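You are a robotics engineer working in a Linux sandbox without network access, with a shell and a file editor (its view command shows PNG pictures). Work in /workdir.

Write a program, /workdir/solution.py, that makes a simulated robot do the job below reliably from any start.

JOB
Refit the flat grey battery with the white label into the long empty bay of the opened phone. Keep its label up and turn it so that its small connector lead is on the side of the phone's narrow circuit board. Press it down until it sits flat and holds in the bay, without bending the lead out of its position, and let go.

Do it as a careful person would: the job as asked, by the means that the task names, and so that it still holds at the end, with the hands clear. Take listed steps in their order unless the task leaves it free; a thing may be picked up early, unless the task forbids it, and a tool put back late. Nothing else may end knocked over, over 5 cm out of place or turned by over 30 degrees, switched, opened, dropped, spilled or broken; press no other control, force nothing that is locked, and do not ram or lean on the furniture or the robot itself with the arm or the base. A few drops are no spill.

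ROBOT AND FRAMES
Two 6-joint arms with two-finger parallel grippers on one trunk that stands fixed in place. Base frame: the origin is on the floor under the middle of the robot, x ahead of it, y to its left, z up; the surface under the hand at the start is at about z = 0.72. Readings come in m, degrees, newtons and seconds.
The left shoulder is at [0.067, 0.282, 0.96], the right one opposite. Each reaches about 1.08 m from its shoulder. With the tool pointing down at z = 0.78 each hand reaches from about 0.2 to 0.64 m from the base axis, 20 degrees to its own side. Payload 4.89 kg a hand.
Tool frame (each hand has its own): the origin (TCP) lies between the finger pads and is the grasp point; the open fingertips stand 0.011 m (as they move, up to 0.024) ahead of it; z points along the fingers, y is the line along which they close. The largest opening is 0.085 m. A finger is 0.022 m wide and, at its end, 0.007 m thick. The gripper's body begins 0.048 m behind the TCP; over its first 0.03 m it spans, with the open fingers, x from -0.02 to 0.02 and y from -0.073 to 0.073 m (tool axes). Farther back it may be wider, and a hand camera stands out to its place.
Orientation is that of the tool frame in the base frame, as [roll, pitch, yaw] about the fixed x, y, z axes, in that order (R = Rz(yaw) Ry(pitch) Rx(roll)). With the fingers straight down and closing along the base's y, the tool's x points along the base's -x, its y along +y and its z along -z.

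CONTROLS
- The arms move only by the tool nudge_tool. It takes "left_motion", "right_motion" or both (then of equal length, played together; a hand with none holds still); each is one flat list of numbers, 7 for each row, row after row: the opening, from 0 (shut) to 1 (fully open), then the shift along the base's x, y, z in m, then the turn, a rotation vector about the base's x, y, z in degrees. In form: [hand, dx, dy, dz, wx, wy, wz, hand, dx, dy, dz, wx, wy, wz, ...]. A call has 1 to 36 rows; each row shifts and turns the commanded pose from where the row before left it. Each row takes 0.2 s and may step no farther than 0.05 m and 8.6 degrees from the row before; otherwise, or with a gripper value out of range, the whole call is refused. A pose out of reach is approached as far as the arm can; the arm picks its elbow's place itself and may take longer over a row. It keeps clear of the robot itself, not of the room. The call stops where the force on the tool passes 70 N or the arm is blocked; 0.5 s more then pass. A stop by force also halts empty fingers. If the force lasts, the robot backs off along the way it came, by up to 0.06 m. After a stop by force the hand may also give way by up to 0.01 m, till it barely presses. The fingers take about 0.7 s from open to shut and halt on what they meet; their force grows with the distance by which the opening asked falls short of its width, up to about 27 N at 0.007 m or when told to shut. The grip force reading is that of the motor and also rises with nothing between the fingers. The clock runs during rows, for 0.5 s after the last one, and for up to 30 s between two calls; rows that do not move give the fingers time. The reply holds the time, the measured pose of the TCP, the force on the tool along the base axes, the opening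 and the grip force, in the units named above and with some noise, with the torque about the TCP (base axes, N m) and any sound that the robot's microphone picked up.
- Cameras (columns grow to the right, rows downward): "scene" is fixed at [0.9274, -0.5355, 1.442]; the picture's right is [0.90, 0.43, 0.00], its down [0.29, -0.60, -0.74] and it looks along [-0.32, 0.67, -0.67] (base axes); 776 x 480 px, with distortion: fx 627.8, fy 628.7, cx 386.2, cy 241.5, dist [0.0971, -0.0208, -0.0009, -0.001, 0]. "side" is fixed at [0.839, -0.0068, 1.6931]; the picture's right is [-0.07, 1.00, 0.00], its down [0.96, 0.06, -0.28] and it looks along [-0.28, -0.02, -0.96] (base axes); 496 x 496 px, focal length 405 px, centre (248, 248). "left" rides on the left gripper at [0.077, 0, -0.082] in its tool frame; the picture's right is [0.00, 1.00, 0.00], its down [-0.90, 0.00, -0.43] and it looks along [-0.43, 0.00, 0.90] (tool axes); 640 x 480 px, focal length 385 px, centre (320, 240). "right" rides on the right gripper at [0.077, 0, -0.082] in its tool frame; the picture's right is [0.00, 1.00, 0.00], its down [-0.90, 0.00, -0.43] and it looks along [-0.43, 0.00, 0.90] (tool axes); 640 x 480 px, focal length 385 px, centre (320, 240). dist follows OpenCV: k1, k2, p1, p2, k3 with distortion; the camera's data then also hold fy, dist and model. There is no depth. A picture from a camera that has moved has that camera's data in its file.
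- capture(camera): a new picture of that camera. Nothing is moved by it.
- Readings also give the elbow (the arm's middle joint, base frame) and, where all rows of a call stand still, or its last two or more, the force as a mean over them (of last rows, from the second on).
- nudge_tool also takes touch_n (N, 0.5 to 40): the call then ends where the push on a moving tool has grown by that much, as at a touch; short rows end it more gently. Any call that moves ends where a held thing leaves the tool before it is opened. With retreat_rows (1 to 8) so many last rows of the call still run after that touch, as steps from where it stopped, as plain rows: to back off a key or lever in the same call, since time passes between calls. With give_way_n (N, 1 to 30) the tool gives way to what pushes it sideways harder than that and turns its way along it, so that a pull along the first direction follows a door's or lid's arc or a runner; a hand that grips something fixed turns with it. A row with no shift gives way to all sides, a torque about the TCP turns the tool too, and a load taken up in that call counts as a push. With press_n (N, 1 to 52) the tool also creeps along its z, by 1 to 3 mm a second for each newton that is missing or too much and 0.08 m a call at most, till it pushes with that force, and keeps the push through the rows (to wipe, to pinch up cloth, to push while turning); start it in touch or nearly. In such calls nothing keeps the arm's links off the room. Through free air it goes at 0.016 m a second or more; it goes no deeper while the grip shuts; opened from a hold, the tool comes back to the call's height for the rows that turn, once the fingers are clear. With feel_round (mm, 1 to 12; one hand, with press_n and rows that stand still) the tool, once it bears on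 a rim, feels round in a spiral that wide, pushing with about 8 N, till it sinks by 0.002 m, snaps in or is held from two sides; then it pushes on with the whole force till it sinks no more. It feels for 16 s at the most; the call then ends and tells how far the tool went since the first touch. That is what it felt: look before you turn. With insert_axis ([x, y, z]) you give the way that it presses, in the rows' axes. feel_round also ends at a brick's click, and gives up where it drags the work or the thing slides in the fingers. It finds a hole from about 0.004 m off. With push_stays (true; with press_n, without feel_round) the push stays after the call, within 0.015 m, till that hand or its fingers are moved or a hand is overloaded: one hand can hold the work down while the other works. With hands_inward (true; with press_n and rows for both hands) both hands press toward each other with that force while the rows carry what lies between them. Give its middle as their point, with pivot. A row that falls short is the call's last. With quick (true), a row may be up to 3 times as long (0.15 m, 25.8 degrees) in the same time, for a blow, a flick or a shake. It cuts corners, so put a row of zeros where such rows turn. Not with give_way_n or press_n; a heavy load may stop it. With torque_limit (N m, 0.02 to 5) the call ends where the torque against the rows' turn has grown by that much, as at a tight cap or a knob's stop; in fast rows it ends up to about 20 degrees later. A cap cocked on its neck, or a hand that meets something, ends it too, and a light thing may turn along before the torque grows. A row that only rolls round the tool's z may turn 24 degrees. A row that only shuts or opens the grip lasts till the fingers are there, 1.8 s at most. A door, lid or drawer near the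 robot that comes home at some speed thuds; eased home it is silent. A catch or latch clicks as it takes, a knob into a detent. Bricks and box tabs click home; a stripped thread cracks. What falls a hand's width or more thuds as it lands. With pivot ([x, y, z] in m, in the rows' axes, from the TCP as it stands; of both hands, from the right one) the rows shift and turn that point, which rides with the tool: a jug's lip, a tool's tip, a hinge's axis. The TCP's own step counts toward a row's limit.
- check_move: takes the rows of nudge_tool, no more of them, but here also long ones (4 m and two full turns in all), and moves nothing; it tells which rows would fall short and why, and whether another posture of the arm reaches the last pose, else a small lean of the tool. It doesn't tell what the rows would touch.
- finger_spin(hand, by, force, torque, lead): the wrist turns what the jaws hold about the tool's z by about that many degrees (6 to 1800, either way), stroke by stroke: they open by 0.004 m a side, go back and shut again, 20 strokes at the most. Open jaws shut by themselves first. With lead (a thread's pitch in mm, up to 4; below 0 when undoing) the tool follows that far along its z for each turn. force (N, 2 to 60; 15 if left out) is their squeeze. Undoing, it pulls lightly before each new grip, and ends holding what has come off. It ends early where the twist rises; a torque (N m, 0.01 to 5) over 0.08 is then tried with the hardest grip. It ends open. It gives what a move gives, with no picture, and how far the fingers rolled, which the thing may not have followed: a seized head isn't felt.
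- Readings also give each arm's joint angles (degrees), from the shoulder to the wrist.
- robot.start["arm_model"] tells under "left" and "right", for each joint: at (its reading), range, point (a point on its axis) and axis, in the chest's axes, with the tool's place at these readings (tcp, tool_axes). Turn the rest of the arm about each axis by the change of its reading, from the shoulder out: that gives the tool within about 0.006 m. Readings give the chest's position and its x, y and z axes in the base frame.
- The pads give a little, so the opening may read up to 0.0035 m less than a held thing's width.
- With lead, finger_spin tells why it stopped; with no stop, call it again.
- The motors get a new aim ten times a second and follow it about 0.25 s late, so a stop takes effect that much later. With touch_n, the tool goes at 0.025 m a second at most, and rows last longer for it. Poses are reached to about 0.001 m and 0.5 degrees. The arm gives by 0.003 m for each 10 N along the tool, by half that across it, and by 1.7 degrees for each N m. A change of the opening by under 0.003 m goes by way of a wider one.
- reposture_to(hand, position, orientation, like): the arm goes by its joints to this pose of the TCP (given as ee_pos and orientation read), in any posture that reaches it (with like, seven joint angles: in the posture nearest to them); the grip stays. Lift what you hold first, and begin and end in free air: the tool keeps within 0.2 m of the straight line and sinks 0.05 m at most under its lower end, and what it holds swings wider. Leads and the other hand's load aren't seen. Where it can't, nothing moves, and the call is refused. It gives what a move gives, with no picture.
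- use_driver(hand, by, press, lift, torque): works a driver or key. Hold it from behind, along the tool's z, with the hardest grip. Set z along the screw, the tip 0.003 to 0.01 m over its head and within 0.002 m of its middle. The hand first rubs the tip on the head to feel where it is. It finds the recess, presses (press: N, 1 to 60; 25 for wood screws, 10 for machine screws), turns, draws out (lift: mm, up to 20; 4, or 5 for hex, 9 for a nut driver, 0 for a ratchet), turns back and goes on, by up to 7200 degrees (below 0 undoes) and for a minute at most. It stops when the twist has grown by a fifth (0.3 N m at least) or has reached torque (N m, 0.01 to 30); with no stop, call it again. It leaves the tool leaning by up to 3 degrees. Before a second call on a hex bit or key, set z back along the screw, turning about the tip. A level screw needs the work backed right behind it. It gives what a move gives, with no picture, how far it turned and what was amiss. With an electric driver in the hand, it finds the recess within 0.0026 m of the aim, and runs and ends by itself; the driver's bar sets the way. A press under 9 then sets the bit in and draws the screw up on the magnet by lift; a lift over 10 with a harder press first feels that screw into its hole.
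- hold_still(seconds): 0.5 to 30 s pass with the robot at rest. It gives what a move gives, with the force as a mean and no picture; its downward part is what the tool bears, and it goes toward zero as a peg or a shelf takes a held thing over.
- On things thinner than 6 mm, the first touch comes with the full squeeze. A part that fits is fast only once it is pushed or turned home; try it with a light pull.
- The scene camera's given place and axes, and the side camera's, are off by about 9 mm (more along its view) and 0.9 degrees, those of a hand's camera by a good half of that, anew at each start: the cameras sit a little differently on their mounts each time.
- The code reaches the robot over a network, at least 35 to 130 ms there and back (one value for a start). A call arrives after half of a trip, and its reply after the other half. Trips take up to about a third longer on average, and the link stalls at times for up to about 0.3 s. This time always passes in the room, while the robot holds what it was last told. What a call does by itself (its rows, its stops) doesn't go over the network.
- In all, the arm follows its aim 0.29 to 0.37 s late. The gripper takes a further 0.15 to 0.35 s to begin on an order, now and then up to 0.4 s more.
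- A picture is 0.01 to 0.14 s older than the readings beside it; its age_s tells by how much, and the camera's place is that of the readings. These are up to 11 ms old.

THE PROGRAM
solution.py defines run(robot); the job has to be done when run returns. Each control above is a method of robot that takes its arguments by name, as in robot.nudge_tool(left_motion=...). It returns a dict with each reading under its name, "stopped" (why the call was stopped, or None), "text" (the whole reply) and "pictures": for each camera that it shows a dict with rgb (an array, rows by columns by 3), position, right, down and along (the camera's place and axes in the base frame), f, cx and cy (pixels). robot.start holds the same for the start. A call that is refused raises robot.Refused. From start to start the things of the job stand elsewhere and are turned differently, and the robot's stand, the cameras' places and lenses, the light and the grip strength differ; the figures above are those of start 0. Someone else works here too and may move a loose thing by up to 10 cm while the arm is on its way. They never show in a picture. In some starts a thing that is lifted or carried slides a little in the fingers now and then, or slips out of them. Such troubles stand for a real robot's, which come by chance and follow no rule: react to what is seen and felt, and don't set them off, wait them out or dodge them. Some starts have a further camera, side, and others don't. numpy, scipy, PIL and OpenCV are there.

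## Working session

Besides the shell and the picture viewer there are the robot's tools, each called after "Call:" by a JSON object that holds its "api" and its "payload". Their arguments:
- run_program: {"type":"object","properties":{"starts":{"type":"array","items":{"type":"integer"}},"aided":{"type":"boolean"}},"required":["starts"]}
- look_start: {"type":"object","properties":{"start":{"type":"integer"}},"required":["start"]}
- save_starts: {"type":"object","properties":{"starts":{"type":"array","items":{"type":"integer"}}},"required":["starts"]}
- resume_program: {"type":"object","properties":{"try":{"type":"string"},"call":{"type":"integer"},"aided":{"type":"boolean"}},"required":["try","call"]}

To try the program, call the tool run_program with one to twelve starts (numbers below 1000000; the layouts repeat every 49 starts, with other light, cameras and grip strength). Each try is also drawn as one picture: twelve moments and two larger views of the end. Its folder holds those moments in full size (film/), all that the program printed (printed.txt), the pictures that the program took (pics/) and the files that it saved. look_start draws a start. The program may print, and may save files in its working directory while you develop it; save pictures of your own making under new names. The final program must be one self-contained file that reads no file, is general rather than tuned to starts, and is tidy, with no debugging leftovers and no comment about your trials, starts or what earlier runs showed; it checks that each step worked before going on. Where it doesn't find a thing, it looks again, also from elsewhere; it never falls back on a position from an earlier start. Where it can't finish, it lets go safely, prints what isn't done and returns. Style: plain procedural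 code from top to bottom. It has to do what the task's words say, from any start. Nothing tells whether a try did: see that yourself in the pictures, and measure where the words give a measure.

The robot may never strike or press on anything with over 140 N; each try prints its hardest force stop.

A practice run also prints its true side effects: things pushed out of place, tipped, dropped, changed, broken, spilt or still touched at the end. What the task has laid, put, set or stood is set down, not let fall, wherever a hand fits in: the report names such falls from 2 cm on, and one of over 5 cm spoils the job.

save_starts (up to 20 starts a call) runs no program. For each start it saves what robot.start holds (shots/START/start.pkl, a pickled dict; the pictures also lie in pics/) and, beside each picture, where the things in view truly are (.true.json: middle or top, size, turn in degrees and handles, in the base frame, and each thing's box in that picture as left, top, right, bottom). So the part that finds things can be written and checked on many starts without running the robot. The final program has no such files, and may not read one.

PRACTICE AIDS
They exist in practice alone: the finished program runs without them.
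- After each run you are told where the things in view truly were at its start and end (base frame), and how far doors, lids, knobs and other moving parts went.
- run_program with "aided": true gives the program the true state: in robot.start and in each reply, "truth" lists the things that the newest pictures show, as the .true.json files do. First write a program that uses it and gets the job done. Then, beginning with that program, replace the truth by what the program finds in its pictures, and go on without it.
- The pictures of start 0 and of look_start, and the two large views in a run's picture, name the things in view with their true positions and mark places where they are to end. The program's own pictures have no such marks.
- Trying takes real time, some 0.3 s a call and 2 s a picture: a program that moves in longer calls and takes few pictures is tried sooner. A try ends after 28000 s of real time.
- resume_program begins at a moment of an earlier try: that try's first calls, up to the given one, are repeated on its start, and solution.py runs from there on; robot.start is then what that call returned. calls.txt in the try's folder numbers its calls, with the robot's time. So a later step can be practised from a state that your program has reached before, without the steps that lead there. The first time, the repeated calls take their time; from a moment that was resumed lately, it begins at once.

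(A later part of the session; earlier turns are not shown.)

```bash
cd /workdir; cat dev/main.py
```

```text
"""Refit the battery into the opened phone, with the left arm and its hand camera.

The battery is slid onto a free patch of the bench, gripped across its width, carried low to
the phone, lined up with the bay by eye, let go and pressed home with the shut fingertips.
If it slips on the way, the job goes on from where it is seen to lie.
Poses are pairs of a position and a rotation matrix in the base frame.
"""
import cv2
import numpy as np
from scipy.optimize import least_squares
from scipy.spatial.transform import Rotation

TABLE = 0.72
UP = np.array([0.0, 0.0, 1.0])

# Sizes in m. A thing's origin is the middle of its underside. The battery lies right in the
# phone when their axes agree: the lead and the circuit board are then both on the -y side.
LENGTH, WIDTH, THICKNESS = 0.117, 0.0465, 0.0036
RIM = 0.007
SEAT = np.array([-0.0047, 0.0116, 0.001])  # the battery's place in the phone
LEAD = np.array([-0.027, -0.033, 0.0036])  # the lead's place on the battery
CORNERS = np.array([(-1, -1, 0), (1, -1, 0), (1, 1, 0), (-1, 1, 0)]) * (LENGTH / 2, WIDTH / 2, 0)

# Rectangles that show on each thing, in mm: x from, x to, y from, y to, height, and
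# 1 if brighter or -1 if darker than what surrounds them.
BATTERY = [
    (-58.5, 58.5, -23.0, 23.0, 3.6, 1),    # body
    (-27.1, 50.5, -17.6, 17.6, 3.6, 1),    # label
    (-53.0, -36.8, -5.6, 5.6, 3.6, -1),    # contact frame
    (27.0, 44.8, -11.8, -3.7, 3.6, -1),    # bar code
]
PHONE = [
    (-77.2, 77.2, -36.9, 36.9, 6.4, -1),   # inside of the rim
    (-75.2, -66.1, 21.2, 31.1, 4.9, 1),    # speaker
    (-77.6, -67.1, -7.0, 7.2, 4.8, 1),     # port
    (-74.6, -70.9, -2.8, 2.9, 5.1, -1),    # window in the port
    (-65.7, -52.6, -35.9, -14.4, 4.6, 1),  # shield
    (-31.9, -28.5, -26.6, -20.3, 3.5, 1),  # socket for the lead
    (-21.9, -0.5, -34.7, -16.3, 4.4, 1),   # chips
    (0.9, 12.5, -34.9, -16.0, 4.5, 1),
    (13.6, 31.8, -34.7, -16.3, 4.4, 1),
    (36.2, 39.0, -31.1, -18.9, 3.2, 1),    # connectors
    (40.9, 43.7, -31.1, -18.9, 3.2, 1),
    (45.7, 48.5, -31.1, -18.9, 3.2, 1),
    (61.2, 72.7, -31.6, -20.5, 5.1, 1),    # camera bracket
    (62.3, 72.6, -7.2, 11.2, 4.9, 1),      # antenna plate
]
FOUND = 0.5  # share of a thing's visible edges that must be matched, lengthwise and crosswise

TRAVEL = 0.015  # height of the carried battery over the bench

# Openings of the fingers in m.
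WIDE, ASTRIDE, HOLDING, SHUT = 0.085, 0.056, 0.039, 0.0

# Places of the TCP, with the tool's tilt in degrees, from which the bench is searched.
LOOKOUTS = [((0.63, 0.02, 0.96), 0), ((0.72, 0.02, 0.92), 15), ((0.70, 0.11, 0.95), 15),
            ((0.70, -0.06, 0.95), 15), ((0.56, 0.10, 0.95), 0), ((0.78, 0.03, 0.93), 25)]
ATTEMPTS = 20


class Setback(Exception):
    """A step did not work; the job is taken up again with a new look at the bench."""


# ---------------------------------------------------------------- geometry

def turn(degrees, axis='z'):
    return Rotation.from_euler(axis, degrees, degrees=True).as_matrix()


def wrap(degrees):
    return (degrees + 180) % 360 - 180


def yaw_of(R):
    return np.degrees(np.arctan2(R[1, 0], R[0, 0]))


def slant_of(R):
    return np.degrees(np.arccos(min(1.0, R[2, 2])))


def flat(vector):
    return vector * (1, 1, 0)


def tool_axes(heading, tilt):
    """Fingers down and leaning by tilt toward heading, with the camera behind them."""
    return turn(heading) @ turn(-tilt, 'y') @ np.diag([-1.0, 1.0, -1.0])


def finger_length(opening):
    """How far the fingertips stand ahead of the TCP; they swing forward as they shut."""
    return np.sqrt(0.0575 ** 2 - (opening / 2 - 0.0055) ** 2) - 0.033


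def fingertip(R, opening):
    """From the TCP to the lowest part of the fingertips, which is their rear edge when the tool leans."""
    return R @ (0.011 if R[2, 0] < -0.05 else 0.0, 0.0, finger_length(opening))


def covers(pose, half_length, half_width, points):
    local = np.abs((points - pose[0]) @ pose[1])
    return (local[..., 0] < half_length) & (local[..., 1] < half_width)


def seat_of(phone):
    return phone[0] + phone[1] @ SEAT


def heading_at(phone):
    """Along the phone, away from the robot."""
    return (yaw_of(phone[1]) + 90) % 180 - 90


def misfit(battery, phone):
    """The level shift and the turn that bring the battery over its seat, and its worst corner's error."""
    shift = flat(seat_of(phone) - battery[0])
    twist = wrap(yaw_of(phone[1]) - yaw_of(battery[1]))
    gaps = CORNERS @ turn(twist).T - CORNERS + shift @ phone[1]
    return shift, twist, np.abs(gaps[:, :2]).max()


def lies_near_bay(battery, phone):
    """Whether the battery lies on the phone so that a short slide brings it into the bay."""
    shift, twist, _ = misfit(battery, phone)
    return abs(shift @ phone[1][:, 0]) < 0.045 and abs(twist) < 25 and covers(phone, 0.08, 0.04, battery[0])


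def lies_in_bay(battery, phone):
    error = misfit(battery, phone)[2]
    height = (battery[0] - phone[0]) @ phone[1][:, 2]
    is_down = height < 0.0032 and slant_of(phone[1].T @ battery[1]) < 1.0
    return error < (0.0025 if is_down else 0.0012)


# ---------------------------------------------------------------- seeing

def project(view, points):
    q = (points - view['position']) @ view['axes'].T
    return q[..., :2] / np.maximum(q[..., 2:], 1e-3) * view['f'] + view['centre']


def sample(image, pixels):
    pixels = pixels.astype(np.float32)
    return cv2.remap(image, pixels[..., 0], pixels[..., 1], cv2.INTER_LINEAR)


def edge_points(rectangles):
    """Points on the rectangles' edges, and at each the direction toward the brighter side."""
    points, normals = [], []
    for x0, x1, y0, y1, z, sign in rectangles:
        corners = np.array([(x0, y0, z), (x1, y0, z), (x1, y1, z), (x0, y1, z)])
        for a, b in zip(corners, np.roll(corners, -1, axis=0)):
            length = np.linalg.norm(b - a)
            for share in np.linspace(0.15, 0.85, int(2 + 2 * np.sqrt(length))):
                points.append((a + share * (b - a)) / 1000)
                normals.append(sign * np.cross(UP, b - a) / length)
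    return np.array(points), np.array(normals)


def slopes_from_above(view, origin, cells, step):
    """The brightness gradient on a level square grid, and which of its cells the picture shows."""
    ticks = (np.arange(2 * cells) - 0.5) * step / 2
    x, y = np.meshgrid(ticks, ticks)
    pixels = project(view, origin + np.dstack([x, y, np.zeros_like(x)]))
    shade = cv2.GaussianBlur(sample(view['shade'], pixels), (0, 0), 1.5)
    shown = cv2.erode(sample(view['clear'], pixels), np.ones((9, 9), np.uint8))
    slopes = np.dstack(np.gradient(shade)[::-1]) * shown[..., None]
    return cv2.resize(slopes, (cells, cells), interpolation=cv2.INTER_AREA), shown[::2, ::2] > 0


def rough_poses(view, edges, middle, radius, yaws, step=0.002):
    """The best few level poses for a thing, by matching the directions of its edges."""
    points, normals = edges
    pad = int(np.linalg.norm(points, axis=1).max() / step) + 2
    cells = 2 * (int(radius / step) + pad) + 1
    matches = []
    for z in middle[2] + np.array([-0.008, 0.0, 0.008]):
        origin = np.r_[middle[:2] - cells // 2 * step, z]
        slopes, _ = slopes_from_above(view, origin + points[:, 2].mean() * UP, cells, step)
        directions = slopes / np.sqrt((slopes ** 2).sum(axis=2, keepdims=True) + 0.02 ** 2)
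        for yaw in yaws:
            level = turn(yaw)[:2].T
            columns, rows = np.rint(points @ level / step).astype(int).T + pad
            template = np.zeros((2 * pad + 1, 2 * pad + 1, 2), np.float32)
            np.add.at(template, (rows, columns), normals @ level)
            _, score, _, at = cv2.minMaxLoc(cv2.matchTemplate(directions, template, cv2.TM_CCORR))
            matches.append((score, origin + np.r_[np.add(at, pad) * step, 0], yaw))
    kept = []
    for _, p, yaw in sorted(matches, key=lambda match: -match[0]):
        if len(kept) < 8 and all(np.linalg.norm(p - q) > 0.007 or abs(wrap(yaw - w)) > 10 for q, w in kept):
            kept.append((p, yaw))
    return [(p, turn(yaw)) for p, yaw in kept]


def match_edges(view, points, normals, reach):
    """Search reach mm to both sides of each edge point for the edge in the picture.

    Gives the points' pixels, the search directions, the distances to the edges in pixels
    (nan where there is none) and which points are in plain sight.
    """
    pixels = project(view, points)
    along = project(view, points + 0.001 * np.cross(normals, UP)) - pixels
    across = along[:, ::-1] * (1, -1) / np.linalg.norm(along, axis=1, keepdims=True)
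    per_mm = ((project(view, points + 0.001 * normals) - pixels) * across).sum(axis=1)
    across *= np.sign(per_mm)[:, None]
    shares = np.linspace(-1, 1, 33)
    steps = shares * reach * np.maximum(np.abs(per_mm), 1.5)[:, None]
    line = pixels[:, None] + steps[..., None] * across[:, None]
    rise = sample(view['shade'], line + across[:, None]) - sample(view['shade'], line - across[:, None])
    best = np.argmax(np.sqrt(np.maximum(rise, 0)) * (1 - 0.5 * shares ** 2), axis=1)[:, None]
    peak = np.take_along_axis(rise, best, axis=1)
    near = np.abs(steps - np.take_along_axis(steps, best, axis=1)) < 2
    weights = np.maximum(rise - 0.6 * peak, 0) * near + 1e-9
    distances = (weights * steps).sum(axis=1) / weights.sum(axis=1)
    in_sight = sample(view['clear'], pixels[:, None])[:, 0] > 0
    is_edge = ((peak > 0.05) & (np.abs(shares[best]) < 1))[:, 0]
    return pixels, across, np.where(is_edge & in_sight, distances, np.nan), in_sight


def refine(view, edges, pose, slant):
    """Fit a rough pose to the picture; gives the share of edges matched and the pose."""
    points, normals = edges

    def posed(x):
        return pose[0] + x[:3] / 1000, Rotation.from_rotvec(x[3:], degrees=True).as_matrix() @ pose[1]

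    def errors(x, points, targets, across, scale):
        p, R = posed(x)
        misses = ((project(view, p + points @ R.T) - targets) * across).sum(axis=1) / scale
        return np.r_[0.6 * np.sign(misses) * np.sqrt(np.log1p(misses ** 2)), x[2] / 8, x[3:5] / slant]

    x = np.zeros(6)
    for reach in (3.5, 2.5, 2.0, 1.5, 1.5, 1.5):
        p, R = posed(x)
        pixels, across, distances, in_sight = match_edges(view, p + points @ R.T, normals @ R.T, reach)
        use = np.isfinite(distances)
        if use.sum() < 30:
            return 0.0, pose
        targets = pixels[use] + distances[use, None] * across[use]
        x = least_squares(errors, x, args=(points[use], targets, across[use], reach / 2), max_nfev=8).x
    matched = np.abs(np.nan_to_num(distances, nan=9)) < 1.2
    groups = normals[:, 0] == 0, normals[:, 1] == 0
    return min(matched[g].sum() / max(in_sight[g].sum(), 0.35 * g.sum()) for g in groups), posed(x)


def find(view, thing, near=None):
    """The pose of a thing, close to the pose near or anywhere on the bench; None if it is not seen."""
    edges = edge_points(thing)
    if near is None:
        ahead = view['axes'][2]
        middle = view['position'] + ahead * (TABLE - view['position'][2]) / ahead[2]
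        poses = rough_poses(view, edges, middle, 0.25, np.arange(0, 360, 4))
    else:
        poses = [near] + rough_poses(view, edges, near[0], 0.03, yaw_of(near[1]) + np.arange(-15, 16, 3))
    slant = 4.0 if thing is BATTERY else 0.7
    score, pose = max((refine(view, edges, pose, slant) for pose in poses), key=lambda fit: fit[0])
    return pose if score > FOUND else None


def hide(view, points):
    """The view with the outline of some points marked as hidden."""
    outline = cv2.convexHull(project(view, points).astype(np.int32))
    return dict(view, clear=cv2.fillConvexPoly(view['clear'].copy(), outline, 0))


def hide_battery(view, battery):
    box = np.vstack([CORNERS, CORNERS + THICKNESS * UP]) * (1.01, 1.03, 1)
    return hide(view, battery[0] + box @ battery[1].T)


def table_grid(view, xs, ys):
    """Points on the table, their brightness and whether the picture shows them; rows run along x."""
    x, y = np.meshgrid(xs, ys)
    points = np.dstack([x, y, np.full_like(x, TABLE)])
    pixels = project(view, points)
    shade = sample(cv2.GaussianBlur(view['shade'], (0, 0), 1.0), pixels)
    return points, shade, sample(view['clear'], pixels) > 0


def free_lane(view, battery, phone):
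    """The y of a lane to the phone, midway between the things that lie on either side of it."""
    seat = seat_of(phone)
    ys = seat[1] + np.arange(-0.16, 0.16, 0.002)
    points, shade, shown = table_grid(view, seat[0] + np.arange(-0.07, 0.02, 0.002), ys)
    beside = shown & ~covers(phone, 0.09, 0.047, points) & ~covers(battery, 0.07, 0.045, points)
    surface = np.percentile(shade[beside], 70)
    taken = ys[(beside & (np.abs(shade - surface) > 0.6)).sum(axis=1) > 3]
    right = taken[taken < phone[0][1]].max(initial=ys[0])
    left = taken[taken > phone[0][1]].min(initial=ys[-1])
    room = min(0.08, (left - right) / 2)
    return min(max(seat[1], right + room), left - room)


def free_spot(view, battery, lane, step=0.002):
    """The point of the lane with most plain bench round it, counting less to the sides, where the hand leans."""
    xs = view['position'][0] + np.arange(-0.1, 0.3, step)
    points, shade, shown = table_grid(view, xs, lane + np.arange(-70, 71) * step / 0.7)
    plain = shown & ((np.hypot(*np.gradient(shade)) < 0.05) | covers(battery, 0.075, 0.055, points))
    room = cv2.distanceTransform(plain.astype(np.uint8), cv2.DIST_L2, 5)[70] * step
    if room.max() < 0.05:
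        return None
    return np.array([xs[room > room.max() - 0.004].mean(), lane, TABLE])


def look(arm):
    """A picture from the settled hand, with the camera's place corrected and the fingers marked as hidden."""
    note(arm, arm['robot'].hold_still(seconds=0.5))
    picture = arm['robot'].capture(camera='left')['pictures']['left']
    axes = np.array([picture['right'], picture['down'], picture['along']])
    grey = picture['rgb'].astype(np.float32).mean(axis=2)
    view = {'position': picture['position'] + arm['lens'] @ axes, 'axes': axes, 'f': picture['f'],
            'centre': np.array([picture['cx'], picture['cy']]),
            'shade': cv2.GaussianBlur(np.log(grey + 30), (0, 0), 0.7),
            'clear': np.pad(np.ones(np.subtract(grey.shape, 8), np.uint8), 4)}
    opening = arm['reply']['left_opening']
    end = finger_length(opening)
    finger = np.array([(x, opening / 2 + y, end - z) for x in (-0.011, 0.011)
                       for y, z in ((0, 0), (0.008, 0), (0, 0.06), (0.035, 0.05))])
    for side in (1, -1):
        view = hide(view, arm['p'] + (finger * (1, side, 1)) @ arm['R'].T)
    return view


def calibrate(arm, sightings):
    """Correct the camera's place on its mount from (view, pose) pairs of one thing lying on the table.

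    All sightings must agree on one place at the table's height. Gives the corrected last pose.
    """
    rows, wanted = [np.eye(3, 5) * 0.1], [np.zeros(3)]
    for view, (p, _) in sightings:
        rows.append(np.c_[view['axes'].T, -np.eye(3, 2)])
        wanted.append(TABLE * UP - p)
    change = np.linalg.lstsq(np.vstack(rows), np.concatenate(wanted), rcond=None)[0][:3]
    if np.linalg.norm(arm['lens'] + change) > 0.03:
        raise Setback('the pictures do not agree on where things lie')
    arm['lens'] = arm['lens'] + change
    view, (p, R) = sightings[-1]
    return p + change @ view['axes'], R


def look_for_battery(arm, expected):
    view = look(arm)
    battery = find(view, BATTERY, expected)
    if battery is None:
        raise Setback('the battery is not where it should be')
    return view, battery


def look_at_bay(arm, battery, phone):
    """Both poses from one picture, so that the camera's errors cancel between them."""
    view, battery = look_for_battery(arm, battery)
    phone = find(hide_battery(view, battery), PHONE, phone)
    if phone is None:
        raise Setback('the phone is not where it should be')
    return battery, phone


# ---------------------------------------------------------------- moving

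def note(arm, reply):
    arm['p'] = np.array(reply['left_ee_pos'])
    arm['R'] = Rotation.from_euler('xyz', reply['left_orientation'], degrees=True).as_matrix()
    arm['reply'] = reply


def rows_to(arm, p, R, step):
    shift = p - arm['p']
    rotation = Rotation.from_matrix(R @ arm['R'].T).as_rotvec(degrees=True)
    count = int(np.clip(np.ceil(max(np.linalg.norm(shift) / step, np.linalg.norm(rotation) / 6)), 1, 32))
    return [float(v) for v in (arm['opening'] / WIDE, *shift / count, *rotation / count)] * count


def move(arm, p, R=None, step=0.025, **options):
    """Go straight to a pose of the TCP. With touch_n, tells whether something was touched on the way."""
    rows = rows_to(arm, np.asarray(p), arm['R'] if R is None else R, step)
    if 'press_n' in options:
        rows = [rows[0], 0, 0, 0, 0, 0, 0] * 4 + rows  # the push builds up before the hand sets off
    note(arm, arm['robot'].nudge_tool(left_motion=rows, **options))
    stopped = arm['reply']['stopped'] or ''
    if 'left the tool' in stopped:
        if arm['opening'] == HOLDING:
            raise Setback('the battery slipped out of the fingers')
    elif stopped and 'touch_n' not in options:
        raise Setback('the arm was stopped: ' + stopped)
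    return bool(stopped)


def set_fingers(arm, opening):
    arm['opening'] = opening
    move(arm, arm['p'])


def rise(arm, height):
    move(arm, arm['p'] + height * UP, step=0.01)


def tips_to(arm, point, R, opening):
    arm['opening'] = opening
    move(arm, point - fingertip(R, opening), R)


def tips(arm):
    return arm['p'] + fingertip(arm['R'], arm['opening'])


def touch_down(arm, depth):
    """Sink until the fingertips meet something; gives its height."""
    if not move(arm, arm['p'] - depth * UP, step=0.001, touch_n=2.5):
        raise Setback('the fingertips met nothing')
    return tips(arm)[2]


def slide(arm, point, way, R, twist=0.0):
    """Press lightly on a point of the battery with the shut fingertips, and shift and turn it."""
    tips_to(arm, flat(point) + (TABLE + 0.022) * UP, R, SHUT)
    touch_down(arm, 0.026)
    R = turn(twist) @ R
    step = max(0.002, np.linalg.norm(way) / 14)
    move(arm, tips(arm) + flat(way) - fingertip(R, SHUT), R, step, press_n=4)
    rise(arm, 0.015)


def tilt_to_reach(arm, point, heading, least):
    """The smallest tilt with which the fingertips reach a little past a point."""
    for tilt in sorted({least, 12, 14, 16, 18, 20, 22, 24}):
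        R = tool_axes(heading, tilt)
        rows = rows_to(arm, point + (0.02, 0, 0.02) - fingertip(R, WIDTH), R, 0.05)
        if 'fall short' not in arm['robot'].check_move(left_motion=rows)['text']:
            return tilt
    return 26


def axes_at(arm, point, phone):
    """The tool's axes for work at a point of the phone."""
    return tool_axes(heading_at(phone), tilt_to_reach(arm, point, heading_at(phone), least=12))


def hold_offset(arm, battery):
    return arm['R'].T @ (battery[0] - arm['p']), arm['R'].T @ battery[1]


def held_pose(arm, offset):
    return arm['p'] + arm['R'] @ offset[0], arm['R'] @ offset[1]


def carry(arm, offset, point, yaw, height, step=0.02, **options):
    """Bring the held battery over a point and turn it to yaw, at a height above where it was picked up."""
    R = turn(wrap(yaw - yaw_of(held_pose(arm, offset)[1]))) @ arm['R']
    return move(arm, flat(point - R @ offset[0]) + (arm['pick'][2] + height) * UP, R, step, **options)


# ---------------------------------------------------------------- the steps of the job

def survey(arm):
    """Find the battery, the phone and a free spot in line with it, from as many lookouts as it takes."""
    views, battery, phone = [], None, None
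    for place, tilt in LOOKOUTS:
        move(arm, place, tool_axes(0, tilt), step=0.035)
        if arm['opening'] != WIDE:
            set_fingers(arm, WIDE)
        view = look(arm)
        views.append(view)
        battery = find(view, BATTERY) or battery
        if tilt > 0:
            seen = find(hide_battery(view, battery) if battery else view, PHONE)
            if seen:
                phone, phone_view = seen, view
        if battery and phone:
            lane = free_lane(phone_view, battery, phone)
            for view in views:
                spot = free_spot(view, battery, lane)
                if spot is not None:
                    return battery, phone, spot
    missing = 'the battery' if battery is None else 'the phone' if phone is None else 'a free spot'
    raise Setback(missing + ' was not found')


def place_to_pick(battery, phone, spot):
    """The free spot; but a battery that needs no more turning is taken wherever the lane is clear of the phone."""
    if abs(misfit(battery, phone)[1]) > 15:
        return spot
    ahead = turn(heading_at(phone))[:, 0]
    room = ((phone[0] - spot) @ ahead - 0.148) / ahead[0]
    return spot + (max(0.0, min(battery[0][0] - spot[0], room)), 0, 0)


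def slide_to(arm, battery, spot):
    """Slide the battery to where the hand has room round it; gives the last view and its pose in it."""
    R = tool_axes(0, tilt_to_reach(arm, battery[0], 0, least=0))
    for _ in range(4):
        tips_to(arm, flat(battery[0]) + (TABLE + 0.06) * UP, R, SHUT)
        view, battery = look_for_battery(arm, battery)
        way = flat(spot - battery[0])
        if np.linalg.norm(way) < 0.015 and slant_of(battery[1]) < 2:
            return view, battery
        lengthwise = battery[1][:, 0]
        slide(arm, battery[0] + lengthwise * np.clip(way @ lengthwise, -0.04, 0.04), way, R)
        battery = spot, turn(yaw_of(battery[1]))
    raise Setback('the battery did not slide')


def pick_up(arm, sighting, heading, tilt):
    """Grip the battery across its middle and lift it a little; gives its pose in the tool's frame."""
    battery = sighting[1]

    def straddle(height):
        along = heading + (yaw_of(battery[1]) - heading + 90) % 180 - 90
        point = flat(battery[0]) + turn(along) @ (-0.004, 0, TABLE + height)
        tips_to(arm, point, tool_axes(along, tilt), ASTRIDE)

    straddle(0.05)
    view, battery = look_for_battery(arm, battery)
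    if not arm['calibrated']:
        battery = calibrate(arm, [sighting, (view, battery)])
    straddle(0.02)
    _, battery = look_for_battery(arm, battery)
    straddle(0.01)
    touch_down(arm, 0.016)
    rise(arm, 0.0012)  # the fingertips swing down as they shut
    set_fingers(arm, HOLDING)
    arm['pick'] = arm['p']
    if abs(arm['reply']['left_opening'] - 0.0475) > 0.0013:
        arm['calibrated'] = False
        raise Setback('the fingers did not get a good hold')
    arm['calibrated'] = True
    offset = hold_offset(arm, battery)
    rise(arm, TRAVEL)
    _, battery = look_for_battery(arm, held_pose(arm, offset))
    if battery[0][2] < TABLE + 0.01 or slant_of(battery[1]) > 4:
        raise Setback('the battery did not come up level')
    return hold_offset(arm, battery)


def lay_in(arm, offset, phone, lane):
    """Carry the battery low to the bay, line it up just over the rim and let go."""
    for point in (arm['p'][0], lane, 0), (seat_of(phone)[0] - 0.04, lane, 0), seat_of(phone):
        carry(arm, offset, point, yaw_of(phone[1]), TRAVEL)
    is_low = False
    for tries in range(10):
        battery, phone = look_at_bay(arm, held_pose(arm, offset), phone)
        offset = hold_offset(arm, battery)
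        error = misfit(battery, phone)[2]
        if slant_of(phone[1].T @ battery[1]) > 5:
            raise Setback('the battery has tipped in the fingers')
        if is_low and error < 0.0009 + 0.0001 * tries:
            set_fingers(arm, ASTRIDE - 0.002)
            rise(arm, 0.015)
            return (seat_of(phone), phone[1]), phone
        is_low = error < 0.006
        carry(arm, offset, seat_of(phone), yaw_of(phone[1]), RIM + 0.005 if is_low else TRAVEL)
        if is_low and carry(arm, offset, seat_of(phone), yaw_of(phone[1]), RIM + 0.001, 0.002, touch_n=2.5):
            rise(arm, 0.0016)
    raise Setback('the battery could not be lined up with the bay')


def bring_to_bay(arm, battery, phone, spot):
    """Take the battery from the bench and lay it into the bay; gives both poses."""
    tilt = tilt_to_reach(arm, seat_of(phone), heading_at(phone), least=12)
    sighting = slide_to(arm, battery, place_to_pick(battery, phone, spot))
    yaw = yaw_of(sighting[1][1])
    heading = wrap(yaw - yaw_of(phone[1]) + heading_at(phone))
    if abs(heading) > 135:
        offset = pick_up(arm, sighting, wrap(heading + 180), tilt)
        carry(arm, offset, spot, yaw - np.sign(heading) * 90, TRAVEL)
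        raise Setback('the wrist cannot turn the battery round in one go')
    return lay_in(arm, pick_up(arm, sighting, heading, tilt), phone, spot[1])


def ease_in(arm, battery, phone):
    """Look whether the battery lies in the bay; if not, slide its ends into line and then slide it in."""
    R = axes_at(arm, seat_of(phone), phone)
    ends = np.array([(0.035, 0, 0), (-0.035, 0, 0)])
    for _ in range(15):
        tips_to(arm, flat(battery[0]) + (TABLE + 0.028) * UP, R, ASTRIDE)
        battery, phone = look_at_bay(arm, battery, phone)
        if lies_in_bay(battery, phone):
            return battery, phone
        if not lies_near_bay(battery, phone):
            break
        arm['jostled'] = True
        shift, twist, _ = misfit(battery, phone)
        lengthwise, crosswise, _ = phone[1].T
        points = battery[0] + ends @ battery[1].T
        gaps = (seat_of(phone) - points) @ crosswise
        worst = np.argmax(np.abs(gaps))
        if abs(gaps[worst]) < min(0.002, abs(shift @ lengthwise)):
            point, way = battery[0], shift
        elif gaps[0] * gaps[1] > 0 and np.abs(gaps).min() > 0.004:
            point, way = battery[0], crosswise * gaps.mean()
        else:
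            point, way = points[worst], crosswise * gaps[worst]
        slide(arm, point, way, axes_at(arm, point, phone), twist)
        battery = battery[0] + way, battery[1]
    raise Setback('the battery does not lie in the bay')


def press_home(arm, battery, phone):
    """Press on the battery's middle until it snaps in, and feel that it stays down."""
    tips_to(arm, flat(battery[0]) + (TABLE + 0.016) * UP, arm['R'], SHUT)
    before = touch_down(arm, 0.018)
    for force in (20, 30):
        move(arm, arm['p'] - 0.025 * UP, step=0.001, touch_n=force)
        arm['seated'] = 'snap' in arm['reply']['text']
        if arm['seated']:
            break
    rise(arm, 0.005)
    arm['seated'] |= before - touch_down(arm, 0.012) > 0.0008
    rise(arm, 0.015)
    if not arm['seated']:
        raise Setback('the battery did not snap in')


def smooth_lead(arm, battery, phone):
    """Lay the lead flat with a light touch, in case a slip or a slide has lifted it."""
    point = battery[0] + battery[1] @ LEAD
    tips_to(arm, flat(point) + (TABLE + 0.02) * UP, axes_at(arm, point, phone), SHUT)
    touch_down(arm, 0.02)
    rise(arm, 0.015)


def check_seated(arm, battery, phone):
    tips_to(arm, flat(battery[0]) + (TABLE + 0.028) * UP, arm['R'], ASTRIDE)
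    battery, phone = look_at_bay(arm, battery, phone)
    if misfit(battery, phone)[2] > 0.003 or slant_of(phone[1].T @ battery[1]) > 1.5:
        arm['seated'] = False
        raise Setback('the battery does not sit flat in the bay')


def let_go(arm):
    """Set down what is held where it was picked up, and lift the hand clear."""
    if arm['opening'] == HOLDING:
        if arm['reply']['left_opening'] > HOLDING + 0.004:
            x, y, z = arm['pick']
            rise(arm, max(0.0, z + TRAVEL - arm['p'][2]))
            move(arm, (arm['p'][0], y, arm['p'][2]))
            move(arm, (x, y, arm['p'][2]))
            move(arm, (x, y, z + 0.001), step=0.001, touch_n=2.5)
        set_fingers(arm, ASTRIDE)
    rise(arm, np.clip(0.96 - arm['p'][2], 0.0, 0.06))


def run(robot):
    arm = {'robot': robot, 'opening': WIDE, 'lens': np.zeros(3),
           'calibrated': False, 'jostled': False, 'seated': False}
    note(arm, robot.start)
    done = False
    for _ in range(ATTEMPTS):
        try:
            let_go(arm)
            battery, phone, spot = survey(arm)
            if not lies_near_bay(battery, phone):
                battery, phone = bring_to_bay(arm, battery, phone, spot)
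            battery, phone = ease_in(arm, battery, phone)
            if not arm['seated']:
                press_home(arm, battery, phone)
            if arm['jostled']:
                smooth_lead(arm, battery, phone)
            check_seated(arm, battery, phone)
            done = True
            break
        except (Setback, robot.Refused) as trouble:
            print('Setback:', trouble)
            arm['jostled'] |= arm['opening'] == HOLDING
    for _ in range(2):
        try:
            let_go(arm)
            move(arm, LOOKOUTS[1][0], tool_axes(0, 10))
            break
        except (Setback, robot.Refused) as trouble:
            print('Setback:', trouble)
    print('Done: the battery sits in the bay.' if done else 'Not done: the battery is not seated in the bay.')
```

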